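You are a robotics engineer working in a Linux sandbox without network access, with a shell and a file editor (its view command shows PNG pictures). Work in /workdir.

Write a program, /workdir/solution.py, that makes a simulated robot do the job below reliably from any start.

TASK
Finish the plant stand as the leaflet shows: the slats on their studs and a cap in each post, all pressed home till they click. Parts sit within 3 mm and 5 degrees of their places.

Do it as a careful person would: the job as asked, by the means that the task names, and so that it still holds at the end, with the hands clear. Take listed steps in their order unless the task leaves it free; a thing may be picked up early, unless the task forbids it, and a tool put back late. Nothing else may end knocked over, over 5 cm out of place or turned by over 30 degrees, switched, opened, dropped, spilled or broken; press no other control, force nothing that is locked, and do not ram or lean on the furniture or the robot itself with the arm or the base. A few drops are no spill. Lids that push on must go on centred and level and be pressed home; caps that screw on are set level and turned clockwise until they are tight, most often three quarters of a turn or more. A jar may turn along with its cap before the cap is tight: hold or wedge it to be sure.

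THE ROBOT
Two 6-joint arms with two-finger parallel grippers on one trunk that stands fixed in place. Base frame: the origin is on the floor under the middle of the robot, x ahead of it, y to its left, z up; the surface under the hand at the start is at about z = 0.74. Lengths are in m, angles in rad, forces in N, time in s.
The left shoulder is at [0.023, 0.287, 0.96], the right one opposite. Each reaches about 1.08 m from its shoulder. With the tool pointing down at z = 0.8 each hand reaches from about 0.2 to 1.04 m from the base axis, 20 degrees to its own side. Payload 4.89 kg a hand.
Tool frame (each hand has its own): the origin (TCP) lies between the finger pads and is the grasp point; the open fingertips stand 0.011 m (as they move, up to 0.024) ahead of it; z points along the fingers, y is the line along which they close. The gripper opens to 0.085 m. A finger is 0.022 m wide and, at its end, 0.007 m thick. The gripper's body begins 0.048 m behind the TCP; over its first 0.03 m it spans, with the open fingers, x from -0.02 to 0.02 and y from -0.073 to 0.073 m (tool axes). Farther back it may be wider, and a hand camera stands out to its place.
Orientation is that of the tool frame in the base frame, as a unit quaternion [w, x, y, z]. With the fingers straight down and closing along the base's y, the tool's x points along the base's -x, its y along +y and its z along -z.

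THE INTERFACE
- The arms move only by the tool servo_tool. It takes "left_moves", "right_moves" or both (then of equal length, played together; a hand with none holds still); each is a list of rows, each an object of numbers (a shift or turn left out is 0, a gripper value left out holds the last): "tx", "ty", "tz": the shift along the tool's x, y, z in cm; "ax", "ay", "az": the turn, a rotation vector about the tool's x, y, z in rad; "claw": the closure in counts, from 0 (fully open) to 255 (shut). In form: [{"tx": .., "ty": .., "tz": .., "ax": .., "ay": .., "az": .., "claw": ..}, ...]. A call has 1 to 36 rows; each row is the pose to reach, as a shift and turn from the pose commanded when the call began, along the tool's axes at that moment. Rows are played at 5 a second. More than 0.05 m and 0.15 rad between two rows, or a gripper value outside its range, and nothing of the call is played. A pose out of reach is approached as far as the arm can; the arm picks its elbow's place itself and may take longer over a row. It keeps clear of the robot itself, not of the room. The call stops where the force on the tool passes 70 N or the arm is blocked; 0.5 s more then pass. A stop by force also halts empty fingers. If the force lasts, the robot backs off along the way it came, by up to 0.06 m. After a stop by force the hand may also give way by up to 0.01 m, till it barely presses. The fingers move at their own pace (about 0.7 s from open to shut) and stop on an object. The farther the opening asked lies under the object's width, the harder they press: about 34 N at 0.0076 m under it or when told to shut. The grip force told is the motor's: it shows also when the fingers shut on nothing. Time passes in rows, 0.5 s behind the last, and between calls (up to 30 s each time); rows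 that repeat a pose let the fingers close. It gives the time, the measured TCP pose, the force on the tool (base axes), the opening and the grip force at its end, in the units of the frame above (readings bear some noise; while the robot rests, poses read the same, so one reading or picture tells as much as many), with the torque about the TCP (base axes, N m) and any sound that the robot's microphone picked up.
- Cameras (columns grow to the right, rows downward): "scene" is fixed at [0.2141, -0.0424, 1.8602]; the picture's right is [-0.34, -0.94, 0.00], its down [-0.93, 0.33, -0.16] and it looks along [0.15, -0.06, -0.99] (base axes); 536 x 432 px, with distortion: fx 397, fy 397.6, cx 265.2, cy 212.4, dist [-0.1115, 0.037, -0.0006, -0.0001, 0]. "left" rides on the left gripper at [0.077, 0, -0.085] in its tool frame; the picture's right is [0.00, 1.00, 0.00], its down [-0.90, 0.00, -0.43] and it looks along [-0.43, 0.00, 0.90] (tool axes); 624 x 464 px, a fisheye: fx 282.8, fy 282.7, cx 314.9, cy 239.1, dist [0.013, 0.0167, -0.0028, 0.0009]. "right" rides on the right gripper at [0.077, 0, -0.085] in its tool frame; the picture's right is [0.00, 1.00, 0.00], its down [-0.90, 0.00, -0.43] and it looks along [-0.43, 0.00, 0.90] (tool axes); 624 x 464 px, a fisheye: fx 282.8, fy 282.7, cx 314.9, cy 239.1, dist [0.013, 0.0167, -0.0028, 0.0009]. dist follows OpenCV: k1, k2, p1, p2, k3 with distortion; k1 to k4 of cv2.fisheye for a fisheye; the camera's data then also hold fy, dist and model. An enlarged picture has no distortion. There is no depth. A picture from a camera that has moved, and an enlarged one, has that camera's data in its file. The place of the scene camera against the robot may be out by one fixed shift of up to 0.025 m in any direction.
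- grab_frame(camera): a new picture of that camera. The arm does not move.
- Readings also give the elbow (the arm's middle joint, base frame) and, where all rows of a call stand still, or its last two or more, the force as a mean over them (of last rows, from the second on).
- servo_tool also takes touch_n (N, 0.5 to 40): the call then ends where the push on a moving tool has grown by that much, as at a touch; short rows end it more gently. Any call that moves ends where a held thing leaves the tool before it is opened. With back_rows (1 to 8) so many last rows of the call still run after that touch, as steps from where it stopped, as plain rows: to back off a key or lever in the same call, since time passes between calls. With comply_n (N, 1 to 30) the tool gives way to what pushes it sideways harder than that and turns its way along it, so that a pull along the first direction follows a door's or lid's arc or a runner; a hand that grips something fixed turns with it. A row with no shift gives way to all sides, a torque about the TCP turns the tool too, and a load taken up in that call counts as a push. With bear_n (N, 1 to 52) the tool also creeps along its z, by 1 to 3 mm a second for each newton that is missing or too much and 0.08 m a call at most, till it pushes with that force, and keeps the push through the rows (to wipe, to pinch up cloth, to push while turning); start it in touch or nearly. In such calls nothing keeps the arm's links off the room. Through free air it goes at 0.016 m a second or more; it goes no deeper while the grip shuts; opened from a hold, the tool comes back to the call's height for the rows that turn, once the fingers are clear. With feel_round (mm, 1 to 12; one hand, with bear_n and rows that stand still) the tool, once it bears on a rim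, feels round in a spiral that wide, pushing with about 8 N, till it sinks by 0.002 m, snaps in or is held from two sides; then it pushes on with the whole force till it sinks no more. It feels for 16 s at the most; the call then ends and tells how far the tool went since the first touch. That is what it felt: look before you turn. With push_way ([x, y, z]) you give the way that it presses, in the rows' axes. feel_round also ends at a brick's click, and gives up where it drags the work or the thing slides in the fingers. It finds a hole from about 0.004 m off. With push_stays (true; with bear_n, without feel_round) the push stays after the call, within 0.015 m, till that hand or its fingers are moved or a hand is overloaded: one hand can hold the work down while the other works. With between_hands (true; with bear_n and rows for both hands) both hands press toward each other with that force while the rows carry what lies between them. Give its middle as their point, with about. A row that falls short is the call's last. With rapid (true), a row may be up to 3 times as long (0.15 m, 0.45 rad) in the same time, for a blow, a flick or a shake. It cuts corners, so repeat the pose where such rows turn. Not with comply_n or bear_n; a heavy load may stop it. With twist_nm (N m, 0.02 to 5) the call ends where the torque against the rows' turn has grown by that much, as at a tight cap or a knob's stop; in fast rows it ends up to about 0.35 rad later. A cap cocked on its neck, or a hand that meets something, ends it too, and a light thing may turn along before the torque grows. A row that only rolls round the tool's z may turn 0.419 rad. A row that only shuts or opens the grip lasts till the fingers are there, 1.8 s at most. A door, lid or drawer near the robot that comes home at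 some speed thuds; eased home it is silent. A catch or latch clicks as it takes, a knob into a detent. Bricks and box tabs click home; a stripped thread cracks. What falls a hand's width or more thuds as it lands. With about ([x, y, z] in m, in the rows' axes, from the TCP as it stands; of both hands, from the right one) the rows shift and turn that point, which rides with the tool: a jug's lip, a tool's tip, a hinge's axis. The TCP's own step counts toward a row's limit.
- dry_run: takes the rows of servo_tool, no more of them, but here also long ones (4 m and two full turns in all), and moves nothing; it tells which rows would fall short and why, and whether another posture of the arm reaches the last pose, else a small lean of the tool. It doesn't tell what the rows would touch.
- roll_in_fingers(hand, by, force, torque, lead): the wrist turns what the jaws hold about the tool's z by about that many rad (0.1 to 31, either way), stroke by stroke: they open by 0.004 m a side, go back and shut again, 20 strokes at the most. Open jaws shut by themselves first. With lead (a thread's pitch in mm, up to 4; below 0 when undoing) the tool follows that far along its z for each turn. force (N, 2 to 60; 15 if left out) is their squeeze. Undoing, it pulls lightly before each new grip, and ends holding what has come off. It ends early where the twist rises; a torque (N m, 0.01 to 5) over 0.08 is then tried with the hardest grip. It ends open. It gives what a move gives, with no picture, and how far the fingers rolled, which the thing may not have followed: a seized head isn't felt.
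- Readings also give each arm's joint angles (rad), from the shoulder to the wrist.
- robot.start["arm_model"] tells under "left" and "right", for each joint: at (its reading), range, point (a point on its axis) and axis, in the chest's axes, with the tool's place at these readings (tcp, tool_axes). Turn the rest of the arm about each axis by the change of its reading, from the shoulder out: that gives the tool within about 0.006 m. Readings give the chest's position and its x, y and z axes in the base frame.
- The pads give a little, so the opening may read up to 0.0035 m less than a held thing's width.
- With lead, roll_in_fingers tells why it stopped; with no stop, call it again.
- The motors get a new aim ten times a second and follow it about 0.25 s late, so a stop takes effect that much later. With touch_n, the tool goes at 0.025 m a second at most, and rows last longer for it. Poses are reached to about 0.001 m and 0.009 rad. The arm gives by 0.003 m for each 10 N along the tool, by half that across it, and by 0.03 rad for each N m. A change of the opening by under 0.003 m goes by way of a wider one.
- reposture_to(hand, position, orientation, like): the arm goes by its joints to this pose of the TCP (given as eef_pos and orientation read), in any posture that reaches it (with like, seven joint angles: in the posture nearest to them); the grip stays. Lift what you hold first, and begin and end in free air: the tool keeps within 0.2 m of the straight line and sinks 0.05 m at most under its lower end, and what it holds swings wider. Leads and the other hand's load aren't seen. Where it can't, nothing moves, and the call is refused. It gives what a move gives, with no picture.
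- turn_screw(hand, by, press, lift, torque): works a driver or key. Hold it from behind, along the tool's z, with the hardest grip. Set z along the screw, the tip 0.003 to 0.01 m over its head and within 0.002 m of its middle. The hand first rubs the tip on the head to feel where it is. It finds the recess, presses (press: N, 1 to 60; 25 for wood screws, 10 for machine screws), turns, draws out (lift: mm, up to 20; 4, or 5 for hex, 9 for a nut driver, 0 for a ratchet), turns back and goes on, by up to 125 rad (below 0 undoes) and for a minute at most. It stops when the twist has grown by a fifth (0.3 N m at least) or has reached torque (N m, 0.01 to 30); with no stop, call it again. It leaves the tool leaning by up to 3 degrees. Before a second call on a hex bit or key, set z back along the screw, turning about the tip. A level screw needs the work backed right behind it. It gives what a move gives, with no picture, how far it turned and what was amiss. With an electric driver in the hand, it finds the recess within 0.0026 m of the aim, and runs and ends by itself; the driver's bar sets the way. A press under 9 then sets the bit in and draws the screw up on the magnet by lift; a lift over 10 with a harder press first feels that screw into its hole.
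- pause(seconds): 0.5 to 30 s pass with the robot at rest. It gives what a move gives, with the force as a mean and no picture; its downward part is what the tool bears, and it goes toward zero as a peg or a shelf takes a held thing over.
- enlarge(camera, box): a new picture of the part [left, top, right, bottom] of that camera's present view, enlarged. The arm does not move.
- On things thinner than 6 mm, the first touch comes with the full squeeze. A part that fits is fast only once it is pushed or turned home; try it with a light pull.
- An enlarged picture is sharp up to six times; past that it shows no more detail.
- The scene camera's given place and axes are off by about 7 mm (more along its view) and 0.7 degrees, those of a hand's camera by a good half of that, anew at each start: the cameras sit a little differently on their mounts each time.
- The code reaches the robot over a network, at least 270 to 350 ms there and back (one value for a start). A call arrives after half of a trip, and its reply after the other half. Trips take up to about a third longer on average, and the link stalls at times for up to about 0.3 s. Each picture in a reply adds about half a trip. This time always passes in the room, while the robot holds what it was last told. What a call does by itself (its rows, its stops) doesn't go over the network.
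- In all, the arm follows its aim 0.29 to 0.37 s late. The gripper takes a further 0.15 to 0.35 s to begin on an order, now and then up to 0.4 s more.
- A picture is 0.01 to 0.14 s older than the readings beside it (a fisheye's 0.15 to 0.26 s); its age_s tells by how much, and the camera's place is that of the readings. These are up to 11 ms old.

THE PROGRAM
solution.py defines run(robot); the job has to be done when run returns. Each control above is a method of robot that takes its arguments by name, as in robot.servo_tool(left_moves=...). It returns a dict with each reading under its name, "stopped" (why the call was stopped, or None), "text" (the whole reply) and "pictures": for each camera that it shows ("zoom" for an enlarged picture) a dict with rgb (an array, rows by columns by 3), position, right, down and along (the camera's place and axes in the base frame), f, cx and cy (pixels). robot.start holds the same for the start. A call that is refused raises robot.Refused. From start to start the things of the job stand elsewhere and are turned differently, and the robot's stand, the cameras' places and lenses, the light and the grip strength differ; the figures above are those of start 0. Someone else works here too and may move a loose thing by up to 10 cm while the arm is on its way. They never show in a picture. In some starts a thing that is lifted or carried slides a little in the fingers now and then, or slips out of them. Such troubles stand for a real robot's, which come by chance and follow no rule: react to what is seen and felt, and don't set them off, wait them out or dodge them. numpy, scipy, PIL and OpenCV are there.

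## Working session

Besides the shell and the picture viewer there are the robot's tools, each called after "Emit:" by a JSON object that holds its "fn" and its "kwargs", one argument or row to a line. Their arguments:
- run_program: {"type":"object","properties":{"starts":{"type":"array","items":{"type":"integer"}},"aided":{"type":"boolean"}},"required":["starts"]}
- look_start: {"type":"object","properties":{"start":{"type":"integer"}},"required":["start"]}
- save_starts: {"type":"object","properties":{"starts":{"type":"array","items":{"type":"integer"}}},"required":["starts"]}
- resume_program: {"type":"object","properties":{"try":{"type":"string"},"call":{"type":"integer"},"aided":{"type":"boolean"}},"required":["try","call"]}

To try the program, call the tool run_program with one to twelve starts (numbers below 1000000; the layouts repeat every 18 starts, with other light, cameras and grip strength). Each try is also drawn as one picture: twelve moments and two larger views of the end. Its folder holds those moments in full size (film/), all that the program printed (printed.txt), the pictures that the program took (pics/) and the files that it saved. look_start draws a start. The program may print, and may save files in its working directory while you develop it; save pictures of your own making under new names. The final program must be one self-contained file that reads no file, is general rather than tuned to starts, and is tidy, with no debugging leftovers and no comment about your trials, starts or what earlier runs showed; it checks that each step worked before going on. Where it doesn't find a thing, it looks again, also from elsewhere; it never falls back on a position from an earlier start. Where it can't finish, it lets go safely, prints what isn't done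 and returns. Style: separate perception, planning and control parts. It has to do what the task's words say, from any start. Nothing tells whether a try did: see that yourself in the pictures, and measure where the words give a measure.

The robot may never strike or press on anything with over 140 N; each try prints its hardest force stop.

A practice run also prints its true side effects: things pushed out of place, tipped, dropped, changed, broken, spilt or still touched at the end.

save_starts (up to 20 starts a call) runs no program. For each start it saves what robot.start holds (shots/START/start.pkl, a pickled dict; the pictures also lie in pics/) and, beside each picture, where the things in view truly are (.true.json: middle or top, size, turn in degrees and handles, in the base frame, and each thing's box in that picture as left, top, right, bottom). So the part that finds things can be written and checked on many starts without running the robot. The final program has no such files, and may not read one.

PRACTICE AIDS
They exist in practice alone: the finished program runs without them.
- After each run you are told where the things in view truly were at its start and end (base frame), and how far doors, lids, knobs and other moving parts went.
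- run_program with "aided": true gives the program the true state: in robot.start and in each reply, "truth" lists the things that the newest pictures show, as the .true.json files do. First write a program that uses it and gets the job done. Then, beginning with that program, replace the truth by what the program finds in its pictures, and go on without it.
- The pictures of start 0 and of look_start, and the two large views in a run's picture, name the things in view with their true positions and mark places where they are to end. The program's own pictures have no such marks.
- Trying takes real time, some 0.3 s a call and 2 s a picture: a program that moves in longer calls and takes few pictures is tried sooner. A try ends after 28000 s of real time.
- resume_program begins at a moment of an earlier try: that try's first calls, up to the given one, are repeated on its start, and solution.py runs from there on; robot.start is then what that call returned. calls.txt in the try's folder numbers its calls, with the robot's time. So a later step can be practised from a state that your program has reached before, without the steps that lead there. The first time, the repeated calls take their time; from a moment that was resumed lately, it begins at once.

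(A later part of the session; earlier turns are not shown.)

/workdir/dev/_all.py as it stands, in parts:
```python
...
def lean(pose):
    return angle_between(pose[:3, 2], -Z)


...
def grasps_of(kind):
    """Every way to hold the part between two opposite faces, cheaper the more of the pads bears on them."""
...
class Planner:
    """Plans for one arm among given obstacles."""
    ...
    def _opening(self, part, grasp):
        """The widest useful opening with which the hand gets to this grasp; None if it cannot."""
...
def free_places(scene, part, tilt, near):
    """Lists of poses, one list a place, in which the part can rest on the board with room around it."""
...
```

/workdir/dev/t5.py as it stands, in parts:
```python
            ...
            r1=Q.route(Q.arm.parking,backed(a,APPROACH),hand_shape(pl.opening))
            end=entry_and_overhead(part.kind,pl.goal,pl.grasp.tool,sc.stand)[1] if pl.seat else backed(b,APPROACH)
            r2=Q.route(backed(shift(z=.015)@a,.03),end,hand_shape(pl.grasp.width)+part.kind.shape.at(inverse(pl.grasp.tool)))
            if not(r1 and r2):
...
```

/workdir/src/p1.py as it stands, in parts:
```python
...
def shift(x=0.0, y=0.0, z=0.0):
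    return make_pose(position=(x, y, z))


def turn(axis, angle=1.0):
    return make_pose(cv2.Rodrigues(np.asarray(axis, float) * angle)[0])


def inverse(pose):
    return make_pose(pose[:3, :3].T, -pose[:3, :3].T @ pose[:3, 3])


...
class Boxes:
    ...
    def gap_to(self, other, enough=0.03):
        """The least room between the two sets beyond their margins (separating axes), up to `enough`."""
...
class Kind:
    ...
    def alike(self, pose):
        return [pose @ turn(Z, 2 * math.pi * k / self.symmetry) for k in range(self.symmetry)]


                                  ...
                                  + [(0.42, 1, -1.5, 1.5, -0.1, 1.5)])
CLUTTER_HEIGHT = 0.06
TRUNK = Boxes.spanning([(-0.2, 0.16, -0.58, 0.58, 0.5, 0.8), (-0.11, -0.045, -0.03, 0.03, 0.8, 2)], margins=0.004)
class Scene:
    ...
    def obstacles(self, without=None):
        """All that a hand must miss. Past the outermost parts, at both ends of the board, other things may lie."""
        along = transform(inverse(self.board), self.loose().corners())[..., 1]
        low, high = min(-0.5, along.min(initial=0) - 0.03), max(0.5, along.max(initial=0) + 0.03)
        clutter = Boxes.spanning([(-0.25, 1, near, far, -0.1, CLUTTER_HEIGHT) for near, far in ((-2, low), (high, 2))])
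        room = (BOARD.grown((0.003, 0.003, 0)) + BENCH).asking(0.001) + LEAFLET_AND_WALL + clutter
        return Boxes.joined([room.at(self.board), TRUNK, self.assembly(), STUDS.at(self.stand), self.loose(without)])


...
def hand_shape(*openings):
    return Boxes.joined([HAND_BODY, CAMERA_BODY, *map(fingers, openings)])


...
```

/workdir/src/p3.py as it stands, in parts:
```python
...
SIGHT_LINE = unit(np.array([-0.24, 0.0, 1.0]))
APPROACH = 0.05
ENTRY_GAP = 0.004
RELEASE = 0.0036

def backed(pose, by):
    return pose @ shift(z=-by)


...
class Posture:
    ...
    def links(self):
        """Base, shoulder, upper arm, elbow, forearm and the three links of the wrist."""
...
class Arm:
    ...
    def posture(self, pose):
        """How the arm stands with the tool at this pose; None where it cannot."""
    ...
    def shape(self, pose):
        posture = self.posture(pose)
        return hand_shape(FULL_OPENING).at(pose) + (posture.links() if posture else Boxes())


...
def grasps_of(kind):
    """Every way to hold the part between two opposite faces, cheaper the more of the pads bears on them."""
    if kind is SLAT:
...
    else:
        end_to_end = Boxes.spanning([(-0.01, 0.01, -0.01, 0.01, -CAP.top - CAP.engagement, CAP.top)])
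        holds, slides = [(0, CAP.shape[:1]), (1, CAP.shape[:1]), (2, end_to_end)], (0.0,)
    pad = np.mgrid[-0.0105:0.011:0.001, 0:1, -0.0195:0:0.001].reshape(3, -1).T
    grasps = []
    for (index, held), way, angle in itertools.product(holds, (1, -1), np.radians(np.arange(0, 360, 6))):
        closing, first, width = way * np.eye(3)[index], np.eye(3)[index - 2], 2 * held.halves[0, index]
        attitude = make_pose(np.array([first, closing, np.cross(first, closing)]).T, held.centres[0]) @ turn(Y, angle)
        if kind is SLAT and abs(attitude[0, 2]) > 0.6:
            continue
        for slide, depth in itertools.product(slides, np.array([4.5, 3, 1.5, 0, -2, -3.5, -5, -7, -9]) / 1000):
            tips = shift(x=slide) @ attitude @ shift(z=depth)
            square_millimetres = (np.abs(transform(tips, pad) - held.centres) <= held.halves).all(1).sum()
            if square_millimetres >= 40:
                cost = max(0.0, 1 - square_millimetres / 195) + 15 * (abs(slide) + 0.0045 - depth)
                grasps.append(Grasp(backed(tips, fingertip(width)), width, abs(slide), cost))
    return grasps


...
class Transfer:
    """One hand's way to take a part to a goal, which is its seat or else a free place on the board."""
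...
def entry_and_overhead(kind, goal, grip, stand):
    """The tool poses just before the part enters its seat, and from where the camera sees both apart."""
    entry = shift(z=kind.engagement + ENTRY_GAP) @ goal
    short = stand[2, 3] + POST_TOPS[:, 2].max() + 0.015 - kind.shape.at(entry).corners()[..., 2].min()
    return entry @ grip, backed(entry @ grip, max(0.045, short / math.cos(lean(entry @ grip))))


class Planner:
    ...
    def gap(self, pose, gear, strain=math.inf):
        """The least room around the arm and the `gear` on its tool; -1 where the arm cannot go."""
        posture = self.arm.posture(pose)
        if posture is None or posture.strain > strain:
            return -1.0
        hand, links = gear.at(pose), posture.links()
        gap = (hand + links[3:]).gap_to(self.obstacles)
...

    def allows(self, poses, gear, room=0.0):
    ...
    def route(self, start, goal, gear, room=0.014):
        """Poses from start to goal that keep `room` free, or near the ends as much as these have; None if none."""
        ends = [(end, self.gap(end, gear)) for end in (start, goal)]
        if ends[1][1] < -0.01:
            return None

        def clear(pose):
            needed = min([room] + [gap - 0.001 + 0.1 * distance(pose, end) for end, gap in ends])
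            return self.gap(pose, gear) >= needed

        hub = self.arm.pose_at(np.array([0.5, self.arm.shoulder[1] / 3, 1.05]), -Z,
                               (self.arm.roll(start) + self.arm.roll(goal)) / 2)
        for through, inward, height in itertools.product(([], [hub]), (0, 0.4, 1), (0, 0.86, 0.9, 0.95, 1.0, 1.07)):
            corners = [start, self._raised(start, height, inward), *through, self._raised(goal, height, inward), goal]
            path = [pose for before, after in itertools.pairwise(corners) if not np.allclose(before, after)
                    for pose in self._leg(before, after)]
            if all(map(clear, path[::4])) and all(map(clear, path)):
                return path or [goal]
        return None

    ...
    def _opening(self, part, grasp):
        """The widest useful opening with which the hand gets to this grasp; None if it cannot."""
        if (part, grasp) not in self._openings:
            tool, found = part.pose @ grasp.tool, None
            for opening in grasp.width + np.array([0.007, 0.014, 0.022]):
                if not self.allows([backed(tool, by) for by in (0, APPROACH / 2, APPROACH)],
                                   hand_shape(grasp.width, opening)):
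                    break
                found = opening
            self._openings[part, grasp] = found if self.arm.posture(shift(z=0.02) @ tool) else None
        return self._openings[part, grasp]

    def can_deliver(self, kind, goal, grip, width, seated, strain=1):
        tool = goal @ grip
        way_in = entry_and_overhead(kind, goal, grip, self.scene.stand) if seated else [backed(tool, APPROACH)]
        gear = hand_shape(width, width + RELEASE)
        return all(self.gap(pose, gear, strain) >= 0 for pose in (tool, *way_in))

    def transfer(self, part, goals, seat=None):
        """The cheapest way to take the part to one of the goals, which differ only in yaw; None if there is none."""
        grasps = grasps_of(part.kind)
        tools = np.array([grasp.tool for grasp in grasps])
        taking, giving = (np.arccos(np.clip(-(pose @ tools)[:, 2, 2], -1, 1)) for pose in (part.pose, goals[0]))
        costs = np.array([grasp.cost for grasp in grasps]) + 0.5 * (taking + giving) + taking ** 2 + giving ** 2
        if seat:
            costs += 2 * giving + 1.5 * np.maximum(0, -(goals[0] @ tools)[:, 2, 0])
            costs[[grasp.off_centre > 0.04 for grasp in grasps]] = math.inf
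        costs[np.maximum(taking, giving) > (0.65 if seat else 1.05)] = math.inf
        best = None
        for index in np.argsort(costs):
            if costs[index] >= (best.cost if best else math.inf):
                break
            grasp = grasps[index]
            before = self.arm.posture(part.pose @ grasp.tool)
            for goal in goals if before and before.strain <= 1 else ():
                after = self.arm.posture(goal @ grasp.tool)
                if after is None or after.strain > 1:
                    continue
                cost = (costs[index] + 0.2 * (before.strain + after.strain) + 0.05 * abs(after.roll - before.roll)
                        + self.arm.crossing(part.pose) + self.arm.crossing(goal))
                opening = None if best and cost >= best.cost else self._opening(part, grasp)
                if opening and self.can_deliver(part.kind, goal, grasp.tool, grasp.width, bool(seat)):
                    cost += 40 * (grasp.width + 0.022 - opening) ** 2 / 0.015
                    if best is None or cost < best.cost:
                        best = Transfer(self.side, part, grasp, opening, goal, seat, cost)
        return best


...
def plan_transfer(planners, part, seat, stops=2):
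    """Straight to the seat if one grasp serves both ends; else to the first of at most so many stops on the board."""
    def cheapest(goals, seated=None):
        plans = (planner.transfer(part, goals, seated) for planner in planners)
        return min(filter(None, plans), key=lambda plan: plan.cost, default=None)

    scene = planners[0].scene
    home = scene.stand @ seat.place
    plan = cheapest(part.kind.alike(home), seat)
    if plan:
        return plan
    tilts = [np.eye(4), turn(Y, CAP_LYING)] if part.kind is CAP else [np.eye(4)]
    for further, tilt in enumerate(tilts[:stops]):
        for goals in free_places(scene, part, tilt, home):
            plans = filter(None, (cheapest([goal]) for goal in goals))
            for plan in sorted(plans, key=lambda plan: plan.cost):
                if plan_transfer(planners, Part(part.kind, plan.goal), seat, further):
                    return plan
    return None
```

```bash
cd /workdir; python3 - <<'E'
s=open('src/p1.py').read()
s=s.replace("low, high = min(-0.5, along.min(initial=0) - 0.03), max(0.5, along.max(initial=0) + 0.03)","low, high = min(-0.5, along.min(initial=0) - 0.1), max(0.5, along.max(initial=0) + 0.1)")
s=s.replace("CLUTTER_HEIGHT = 0.06","CLUTTER_HEIGHT = 0.055")
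open('src/p1.py','w').write(s)
s=open('src/p3.py').read()
s=s.replace("APPROACH = 0.05\n","APPROACH = 0.05\nLIFT = 0.03\n")
s=s.replace("self.arm.posture(shift(z=0.02) @ tool)","self.arm.posture(shift(z=LIFT) @ tool)")
s=s.replace('''        way_in = entry_and_overhead(kind, goal, grip, self.scene.stand) if seated else [backed(tool, APPROACH)]
        gear = hand_shape(width, width + RELEASE)
        return all(self.gap(pose, gear, strain) >= 0 for pose in (tool, *way_in))''','''        way_in = entry_and_overhead(kind, goal, grip, self.scene.stand) if seated else [shift(z=LIFT) @ tool]
        gear = hand_shape(width, width + (RELEASE if seated else 3 * RELEASE))
        return all(self.gap(pose, gear, strain) >= 0 for pose in (tool, backed(tool, LIFT), *way_in))''')
open('src/p3.py','w').write(s)
s=open('dev/t5.py').read()
s=s.replace("else backed(b,APPROACH)","else shift(z=LIFT)@b").replace("backed(shift(z=.015)@a,.03)","shift(z=LIFT)@a")
open('dev/t5.py','w').write(s)
E
python3 dev/t5.py;  python3 dev/t8.py 5 | cut -c1-200
```

```text
0 1s l0/0,d5,o22 l0/0,d5,o22 l0/0,d5,o22 r0/0,d5,o22 r0/0,d5,o22 r0/0,d5,o22 l0/0,d3,o22 l6/6,d1,o22 l0/0,d3,o22 r0/0,d3,o22 r0/0,d3,o22 r12/11,d2,o22
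1 1s l0/0,d0,o22 l0/0,d5,o22 l0/0,d5,o22 r0/0,d5,o22 r0/0,d-3,o22 r0/0,d5,o22 l6/6,d1,o22 l0/0,d3,o22 r23/23,d-4,o22 r0/0,d3,o22 r12/12,d2,o22 r0/0,d3,o22
2 2s l0/0,d5,o22 l0/0,d5,o22 l0/0,d5,o22 r0/0,d5,o22 r0/0,d5,o22 r0/0,d5,o22 l0/0,d3,o22 *l35/41,d-2,o22 l0/0,d3,o22 r0/0,d3,o22 *r35/41,d-2,o22 r5/5,d1,o22 r0/0,d3,o22 r0/0,d3,o22
3 2s l0/0,d5,o22 l10/0,d5,o22 l0/0,d5,o22 r0/0,d5,o22 r0/0,d5,o22 r0/0,d5,o22 l0/0,d3,o22 l0/0,d2,o14 r0/0,d3,o22 *l35/41,d-4,o22 l5/5,d1,o22 r0/0,d3,o22 *r41/36,d4,o22 r0/0,d3,o22
4 4s l0/0,d5,o22 l0/0,d5,o22 l0/0,d5,o22 *r23/23,d-35,o22 l0/0,d5,o22 r0/0,d5,o22 r0/0,d5,o22 l0/0,d3,o22 *l23/53,d-2,o22 l0/0,d3,o22 l0/0,d3,o22 r0/0,d3,o22 *r29/48,d-2,o22 r0/0,d3,o22 r0/0,d3,o22
5 5s l0/0,d5,o22 l0/0,d5,o22 l0/0,d5,o22 r0/0,d5,o22 r0/0,d-5,o22 r0/0,d5,o22 l0/0,d3,o22 l0/0,d3,o22 l0/0,d3,o22 *r35/41,d-4,o22 r5/5,d1,o22 skip *r19/19,d1,o22 *r35/41,d4,o22 r0/0,d3,o22 skip FAIL
6 2s l0/0,d4,o22 l0/0,d4,o22 l12/12,d3,o22 r0/0,d5,o22 r22/17,d3,o22 r0/0,d5,o22 l17/17,d0,o22 *l35/41,d5,o14 l0/0,d3,o22 r18/18,d0,o22 l0/0,d3,o22 r0/0,d3,o22 r0/0,d3,o22
7 10s l0/0,d5,o22 l12/12,d0,o7 l0/0,d5,o22 r0/0,d5,o22 r0/0,d5,o22 r0/0,d5,o22 r6/6,d1,o22 *l43/43,d-2,o22 *l35/41,d5,o22 l0/0,d3,o22 l0/0,d3,o22 *l17/17,d4,o22 *l17/59,d-7,o22 r0/0,d3,o22 *r17/17,d0,o22 *r41/36,d4,o22 r0/0,d3,o22 r0/0,d3,o22
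8 2s l0/0,d5,o22 l0/0,d-5,o22 l0/0,d5,o22 r0/0,d5,o22 r0/0,d5,o22 r0/0,d5,o22 l0/0,d3,o22 l12/12,d2,o22 r0/0,d3,o22 *l23/53,d-2,o22 l0/0,d3,o22 r0/0,d3,o22 r5/5,d1,o22
9 1s l0/0,d5,o22 l0/0,d5,o22 l0/0,d5,o22 r0/0,d5,o22 r0/0,d5,o22 r0/0,d5,o22 l0/0,d3,o22 l0/0,d3,o22 l12/12,d2,o22 *r29/48,d-3,o22 l0/0,d3,o22 r0/0,d3,o22 r0/0,d3,o22
    True False (array([ 0.4 , -0.23,  0.83]), 0.016, array([ 0.44, -0.18,  0.82]), 0.03, 0.03, 0.49) (array([0.62, 0.31, 0.81]), 0.014, array([ 1.12, -0.01,  0.77]), 0.03, 0.03, 0.04)
10 4s l0/0,d5,o22 l0/0,d5,o22 l0/0,d5,o22 *l17/17,d-31,o22 NOROUTE10 l0/0,d5,o22 r0/0,d5,o22 r0/0,d5,o22 l0/0,d3,o22 l5/5,d1,o22 r12/12,d2,o22 r0/0,d3,o22 r0/0,d3,o22 r12/12,d2,o22
11 3s l0/0,d4,o22 l17/17,d3,o22 l12/12,d3,o22 r0/0,d5,o22 r26/0,d0,o22 r0/0,d5,o22 l30/30,d-2,o22 l0/0,d3,o22 r18/18,d0,o22 l5/5,d1,o14 *r46/30,d4,o22 r0/0,d3,o22 *r35/41,d1,o14 r0/0,d3,o22
    True False (array([ 0.28, -0.36,  0.83]), 0.016, array([ 0.1 , -0.33,  0.96]), 0.03, 0.03, -1.08) (array([ 0.39, -0.13,  0.99]), 0.03, array([0.45, 0.04, 0.74]), 0.03, 0.03, -0.79)
12 1s l0/0,d5,o22 l0/0,d-3,o22 l0/0,d5,o22 r0/0,d5,o22 r14/0,d5,o22 r0/0,d5,o22 l12/12,d2,o22 l0/0,d3,o22 l0/0,d3,o22 l0/0,d3,o22 r12/12,d2,o22 l6/6,d1,o22 NOROUTE10
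13 3s l0/0,d5,o22 l0/0,d5,o22 l0/0,d5,o22 r0/0,d5,o22 r10/0,d5,o22 r0/0,d5,o22 l6/5,d1,o22 l0/0,d3,o22 l0/0,d3,o22 *l1/1,d4,o22 *l17/59,d-7,o22 l0/0,d3,o22 r11/11,d2,o22 r5/5,d1,o22
14 2s l0/0,d-2,o22 l0/0,d5,o22 l0/0,d5,o22 r0/0,d5,o22 r0/0,d5,o22 r0/0,d5,o22 l0/0,d3,o22 l6/6,d1,o22 l12/12,d2,o22 l6/6,d1,o22 r0/0,d3,o22 r24/24,d-2,o22
15 1s l0/0,d4,o22 l0/0,d-5,o22 l0/0,d5,o22 r6/5,d1,o22 r0/0,d4,o22 r5/5,d1,o22 l11/11,d2,o7 l0/0,d3,o22 l30/30,d-2,o22 l0/0,d3,o22 r24/24,d-2,o22 r0/0,d3,o22
    True False (array([0.27, 0.36, 0.84]), 0.016, array([0.1 , 0.33, 0.96]), 0.03, 0.03, 1.21) (array([0.35, 0.16, 0.95]), 0.03, array([ 0.4 , -0.01,  0.74]), 0.03, 0.03, 0.82)
    False False (array([ 0.26, -0.25,  0.84]), 0.01, array([ 0.34, -0.18,  0.82]), 0.03, 0.03, -2.1) (array([ 0.35, -0.18,  0.98]), 0.03, array([ 0.4 , -0.01,  0.74]), 0.03, 0.03, -0.85)
16 8s l0/0,d5,o22 l0/0,d5,o22 l0/0,d5,o22 r0/0,d5,o22 r0/0,d5,o22 r0/0,d5,o22 l6/6,d1,o22 r12/12,d2,o22 NOROUTE10 *l17/17,d-7,o22 *l46/30,d4,o22 l0/0,d3,o22 *l14/14,d4,o22 *l17/59,d-7,o22 l0/0,d3,o22 r0/0,d3,o22 l12/12,d2,o22 NOROUTE00
17 6s l0/0,d5,o22 l0/0,d5,o22 l0/0,d5,o22 r0/0,d5,o22 r0/0,d5,o22 r0/0,d5,o22 *l32/32,d-2,o22 *l46/30,d4,o22 l0/0,d3,o22 *l29/48,d-2,o22 l0/0,d3,o22 r0/0,d3,o22 l6/6,d1,o22 r0/0,d3,o22 l0/0,d3,o22
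5 board-frame corners [[-0.153, -0.451, -0.001], [-0.153, -0.451, -0.01], [-0.177, -0.445, -0.001], [-0.177, -0.445, -0.01], [-0.159, -0.475, -0.001], [-0.159, -0.475, -0.01], [-0.183, -0.469, -0.001]
left 248 20 max lean ok 29.999999999999993
   [0.0043 6.     0.     0.8103] 6 1 [ 0.45 -0.01  0.5 ] 0.047
   [0.0043 6.     0.     0.8103] 6 1 [ 0.45 -0.01  0.5 ] 0.047
   [ 0.0032 12.      0.      0.8052] 6 1 [ 0.45 -0.01  0.5 ] 0.047
right 83 6 max lean ok 29.999999999999993
   [ 0.0022 24.      0.      0.8995] 6 1 [ 0.45 -0.01  0.5 ] 0.047
   [ 0.0022 24.      0.      0.8995] 6 1 [ 0.45 -0.01  0.5 ] 0.047
   [ 0.001  30.      0.      0.8687] 6 1 [ 0.45 -0.01  0.5 ] None
```

```bash
cd /workdir; python3 - <<'E'
s=open('src/p3.py').read()
s=s.replace('''        gap = (hand + links[3:]).gap_to(self.obstacles)
        return gap if gap < -0.02 else min(gap, hand.gap_to(links[:5]), links[5:].gap_to(links[:3]))''','''        gap = (hand + links[3:]).gap_to(self.obstacles)
        own = min(hand.gap_to(links[:5], enough=0.001), links[5:].gap_to(links[:3], enough=0.001))
        return gap if own > 0 else min(gap, own)''')
s=s.replace('''        for through, inward, height in itertools.product(([], [hub]), (0, 0.4, 1), (0, 0.86, 0.9, 0.95, 1.0, 1.07)):''','''        heights = (0, 0.86, 0.9, 0.95, 1.0, 1.07)
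        for through, inward, height in itertools.product(([], [hub]), (0, 0.4, -0.4, 1), heights):''')
s=s.replace('''        holds, slides = [(1, SLAT.shape), (2, SLAT.shape)], (0.0, 0.03, -0.03, 0.06, -0.06, 0.09, -0.09)''','''        holds, slides = [(1, SLAT.shape), (2, SLAT.shape)], np.arange(-3, 4) * 0.03''')
s=s.replace("(2, end_to_end)], (0.0,)","(2, end_to_end)], np.arange(-1, 2) * 0.006")
s=s.replace('''            tips = shift(x=slide) @ attitude @ shift(z=depth)
''','''            tips = (shift(x=slide) @ attitude if kind is SLAT else attitude @ shift(x=slide)) @ shift(z=depth)
''')
open('src/p3.py','w').write(s)
E
python3 dev/t5.py 2 5 7 10 12 15 16 17
```

```text
2 5s l0/0,d5,o22 l0/0,d5,o22 l0/0,d5,o22 r0/0,d5,o22 r0/0,d5,o22 r0/0,d5,o22 l0/0,d3,o22 *l35/41,d2,o22 l0/0,d3,o22 r0/0,d3,o22 *r35/41,d2,o22 r0/0,d3,o22 r0/0,d3,o22 r0/0,d3,o22
5 11s l0/0,d5,o22 l0/0,d5,o22 l0/0,d5,o22 r0/0,d5,o22 r0/0,d-5,o22 r0/0,d5,o22 l0/0,d3,o22 l0/0,d3,o22 l0/0,d3,o22 *r35/41,d-0,o22 r0/0,d3,o22 skip *r19/19,d1,o22 *r35/41,d4,o22 r0/0,d3,o22 skip FAIL
7 24s l0/0,d5,o22 l12/12,d0,o7 l0/0,d5,o22 r0/0,d5,o22 r0/0,d5,o22 r0/0,d5,o22 r0/0,d3,o22 *l43/43,d-2,o22 *l35/41,d5,o22 l0/0,d3,o22 l0/0,d3,o22 *l17/17,d4,o22 *l17/59,d-5,o22 r0/0,d3,o22 *r14/14,d3,o22 *r41/36,d4,o22 r0/0,d3,o22 r0/0,d3,o22
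    True False (array([ 0.4 , -0.23,  0.83]), 0.016, array([ 0.44, -0.18,  0.82]), 0.03, 0.03, 0.49) (array([0.62, 0.31, 0.81]), 0.014, array([ 1.12, -0.01,  0.77]), 0.03, 0.03, 0.04)
10 5s l0/0,d5,o22 l0/0,d5,o22 l0/0,d5,o22 *l17/17,d-31,o22 NOROUTE10 l0/0,d5,o22 r0/0,d5,o22 r0/0,d5,o22 l0/0,d3,o22 l5/5,d1,o22 r12/12,d2,o22 l0/0,d3,o22 r0/0,d3,o22 r6/6,d1,o22
12 1s l0/0,d5,o22 l0/0,d-3,o22 l0/0,d5,o22 r0/0,d5,o22 r14/0,d5,o22 r0/0,d5,o22 l12/12,d2,o22 l0/0,d3,o22 l0/0,d3,o22 l0/0,d3,o22 r5/5,d2,o22 l6/6,d1,o22
15 2s l0/0,d4,o22 l0/0,d-5,o22 l0/0,d5,o22 r6/5,d1,o22 r0/0,d4,o22 r5/5,d1,o22 l11/11,d0,o22 l0/0,d3,o22 l30/30,d-2,o22 l0/0,d3,o22 r18/18,d-2,o22 r0/0,d3,o22
    False False (array([ 0.25, -0.26,  0.84]), 0.0, array([ 0.1 , -0.33,  0.96]), 0.03, 0.03, -0.6) (array([ 0.34, -0.18,  0.98]), 0.03, array([ 0.4 , -0.01,  0.74]), 0.03, 0.03, -0.93)
16 18s l0/0,d5,o22 l0/0,d5,o22 l0/0,d5,o22 r0/0,d5,o22 r0/0,d5,o22 r0/0,d5,o22 l6/6,d1,o22 r12/12,d2,o22 *l14/14,d-5,o22 *l46/30,d4,o22 l0/0,d3,o22 *l14/14,d4,o22 *l17/59,d-5,o22 l0/0,d3,o22 r0/0,d3,o22 l0/0,d3,o22 NOROUTE00
17 12s l0/0,d5,o22 l0/0,d5,o22 l0/0,d5,o22 r0/0,d5,o22 r0/0,d5,o22 r0/0,d5,o22 *l32/32,d-2,o22 *l46/30,d4,o22 l0/0,d3,o22 *l35/41,d2,o22 l0/0,d3,o22 r0/0,d3,o22 l6/6,d1,o22 r0/0,d3,o22 l0/0,d3,o22
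```

```bash
cd /workdir; python3 - <<'E'
s=open('src/p3.py').read()
i=s.index('    def can_deliver'); j=s.index('    def transfer(')
s=s[:i]+'''    def way_in(self, kind, goal, grip, width, seated, strain=1):
        """The tool pose from which a held part is lowered onto its goal; None if the hand cannot get it there."""
        tool = goal @ grip
        above = entry_and_overhead(kind, goal, grip, self.scene.stand) if seated else [shift(z=LIFT) @ tool]
        gear = hand_shape(width, width + (RELEASE if seated else 3 * RELEASE))
        return above[-1] if all(self.gap(pose, gear, strain) >= 0 for pose in (tool, backed(tool, LIFT), *above)) else None

    def _has_routes(self, plan, above):
        tool, grasp = plan.part.pose @ plan.grasp.tool, plan.grasp
        laden = hand_shape(grasp.width) + plan.part.kind.shape.at(inverse(grasp.tool))
        return (self.route(self.arm.parking, backed(tool, APPROACH), hand_shape(plan.opening))
                and self.route(shift(z=LIFT) @ tool, above, laden))

'''+s[j:]
s=s.replace('''                if opening and self.can_deliver(part.kind, goal, grasp.tool, grasp.width, bool(seat)):
                    cost += 40 * (grasp.width + 0.022 - opening) ** 2 / 0.015
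                    if best is None or cost < best.cost:
                        best = Transfer(self.side, part, grasp, opening, goal, seat, cost)
''','''                above = self.way_in(part.kind, goal, grasp.tool, grasp.width, bool(seat)) if opening else None
                if above is not None:
                    cost += 2500 * (grasp.width + 0.022 - opening) ** 2
                    plan = Transfer(self.side, part, grasp, opening, goal, seat, cost)
                    if (best is None or cost < best.cost) and self._has_routes(plan, above):
                        best = plan
''')
open('src/p3.py','w').write(s)
E
python3 dev/t5.py 5 10 16;  python3 dev/t8.py 5 | cut -c1-200
```

```text
5 18s l0/0,d5,o22 l0/0,d5,o22 l0/0,d5,o22 r0/0,d5,o22 r0/0,d-5,o22 r0/0,d5,o22 l0/0,d3,o22 l0/0,d3,o22 l0/0,d3,o22 *r35/41,d-0,o22 r0/0,d3,o22 skip *r19/19,d1,o22 *r35/41,d4,o22 r0/0,d3,o22 skip FAIL
10 6s l0/0,d5,o22 l0/0,d5,o22 l0/0,d5,o22 *r23/23,d-35,o22 l0/0,d5,o22 r0/0,d5,o22 r0/0,d5,o22 l0/0,d3,o22 l5/5,d1,o22 r12/12,d2,o22 l0/0,d3,o22 r0/0,d3,o22 r6/6,d1,o22
16 26s l0/0,d5,o22 l0/0,d5,o22 l0/0,d5,o22 r0/0,d5,o22 r0/0,d5,o22 r0/0,d5,o22 l6/6,d1,o22 r12/12,d2,o22 *l14/14,d-5,o22 *l46/30,d4,o22 l0/0,d3,o22 *l14/14,d4,o22 *l17/59,d-5,o22 l0/0,d3,o22 r0/0,d3,o22 l5/5,d2,o22
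5 board-frame corners [[-0.153, -0.451, -0.001], [-0.153, -0.451, -0.01], [-0.177, -0.445, -0.001], [-0.177, -0.445, -0.01], [-0.159, -0.475, -0.001], [-0.159, -0.475, -0.01], [-0.183, -0.469, -0.001]
left 672 44 max lean ok 29.999999999999993
   [0.0043 6.     0.     0.8103] 6 1 [ 0.45 -0.01  0.5 ] 0.047
   [0.0043 6.     0.     0.8103] 6 1 [ 0.45 -0.01  0.5 ] 0.047
   [0.0037 6.     0.006  0.9362] 6 1 [ 0.45 -0.01  0.5 ] 0.047
right 220 20 max lean ok 59.99999999999999
   [ 0.0022 24.      0.      0.8995] 6 1 [ 0.45 -0.01  0.5 ] 0.047
   [ 0.0022 24.      0.      0.8995] 6 1 [ 0.45 -0.01  0.5 ] 0.047
   [ 0.0016 42.      0.006   0.9772] 6 1 [ 0.45 -0.01  0.5 ] 0.047
```

```bash
cd /workdir; cat >> dev/t8.py <<'E'
    Q=Planner('right',arms['right'],sc,sc.obstacles(part)+arms['left'].shape(arms['left'].parking))
    places=free_places(sc,part,turn(Y,CAP_LYING),sc.stand)
    for g in grasps_of(part.kind):
        T=pose@g.tool
        if .7<lean(T)<1.05 and Q.gap(T,hand_shape(g.width),1)>=0:
            print(np.degrees(lean(T)).round(),T[2,0].round(2),Q._opening(part,g),np.degrees(lean(places[0][0]@g.tool)).round(),[round(max(Q.gap(x@g.tool,hand_shape(g.width),1) for x in pl),3) for pl in places])
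E
python3 dev/t8.py 5 | cut -c1-200
```

```text
5 board-frame corners [[-0.153, -0.451, -0.001], [-0.153, -0.451, -0.01], [-0.177, -0.445, -0.001], [-0.177, -0.445, -0.01], [-0.159, -0.475, -0.001], [-0.159, -0.475, -0.01], [-0.183, -0.469, -0.001]
left 672 44 max lean ok 29.999999999999993
   [0.0043 6.     0.     0.8103] 6 1 [ 0.45 -0.01  0.5 ] 0.047
   [0.0043 6.     0.     0.8103] 6 1 [ 0.45 -0.01  0.5 ] 0.047
   [0.0037 6.     0.006  0.9362] 6 1 [ 0.45 -0.01  0.5 ] 0.047
right 220 20 max lean ok 59.99999999999999
   [ 0.0022 24.      0.      0.8995] 6 1 [ 0.45 -0.01  0.5 ] 0.047
   [ 0.0022 24.      0.      0.8995] 6 1 [ 0.45 -0.01  0.5 ] 0.047
   [ 0.0016 42.      0.006   0.9772] 6 1 [ 0.45 -0.01  0.5 ] 0.047
42.0 0.67 0.047 100.0 [-0.191, -0.191, -0.099, -0.191, -1.0, -0.085, -0.075, -0.191, -0.132]
42.0 0.67 0.047 100.0 [-0.192, -0.192, -0.101, -0.192, -1.0, -0.086, -0.076, -0.192, -0.134]
48.0 0.74 0.047 99.0 [-0.187, -0.187, -0.084, -0.187, -0.103, -0.084, -0.082, -0.187, -0.1]
54.0 0.81 0.047 98.0 [-0.182, -0.182, -0.078, -0.182, -1.0, -0.082, -0.082, -0.182, -0.088]
54.0 0.81 0.047 98.0 [-0.182, -0.182, -0.077, -0.182, -1.0, -0.082, -0.082, -0.182, -0.088]
60.0 0.87 0.047 96.0 [-0.177, -0.176, -0.071, -0.176, -1.0, -0.08, -0.08, -0.176, -0.092]
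60.0 0.87 0.047 96.0 [-0.177, -0.177, -0.07, -0.177, -1.0, -0.08, -0.08, -0.177, -0.093]
```

```bash
cd /workdir; python3 - <<'E'
s=open('src/p3.py').read()
s=s.replace('''    tilts = [np.eye(4), turn(Y, CAP_LYING)] if part.kind is CAP else [np.eye(4)]
    for further, tilt in enumerate(tilts[:stops]):
''','''    postures = [(np.eye(4), 0)] + [(tilt, 1) for tilt in CAP.alike(turn(Y, CAP_LYING)) if part.kind is CAP]
    for tilt, further in (posture for posture in postures if posture[1] < stops):
''')
open('src/p3.py','w').write(s)
E
python3 dev/t5.py 5
```

```text
5 24s l0/0,d5,o22 l0/0,d5,o22 l0/0,d5,o22 r0/0,d5,o22 r0/0,d-5,o22 r0/0,d5,o22 l0/0,d3,o22 l0/0,d3,o22 l0/0,d3,o22 *r35/41,d-0,o22 r0/0,d3,o22 *r54/49,d-2,o22 *r41/36,d4,o22 r0/0,d3,o22 *r19/19,d4,o22 *l23/53,d5,o22 r0/0,d3,o22
```

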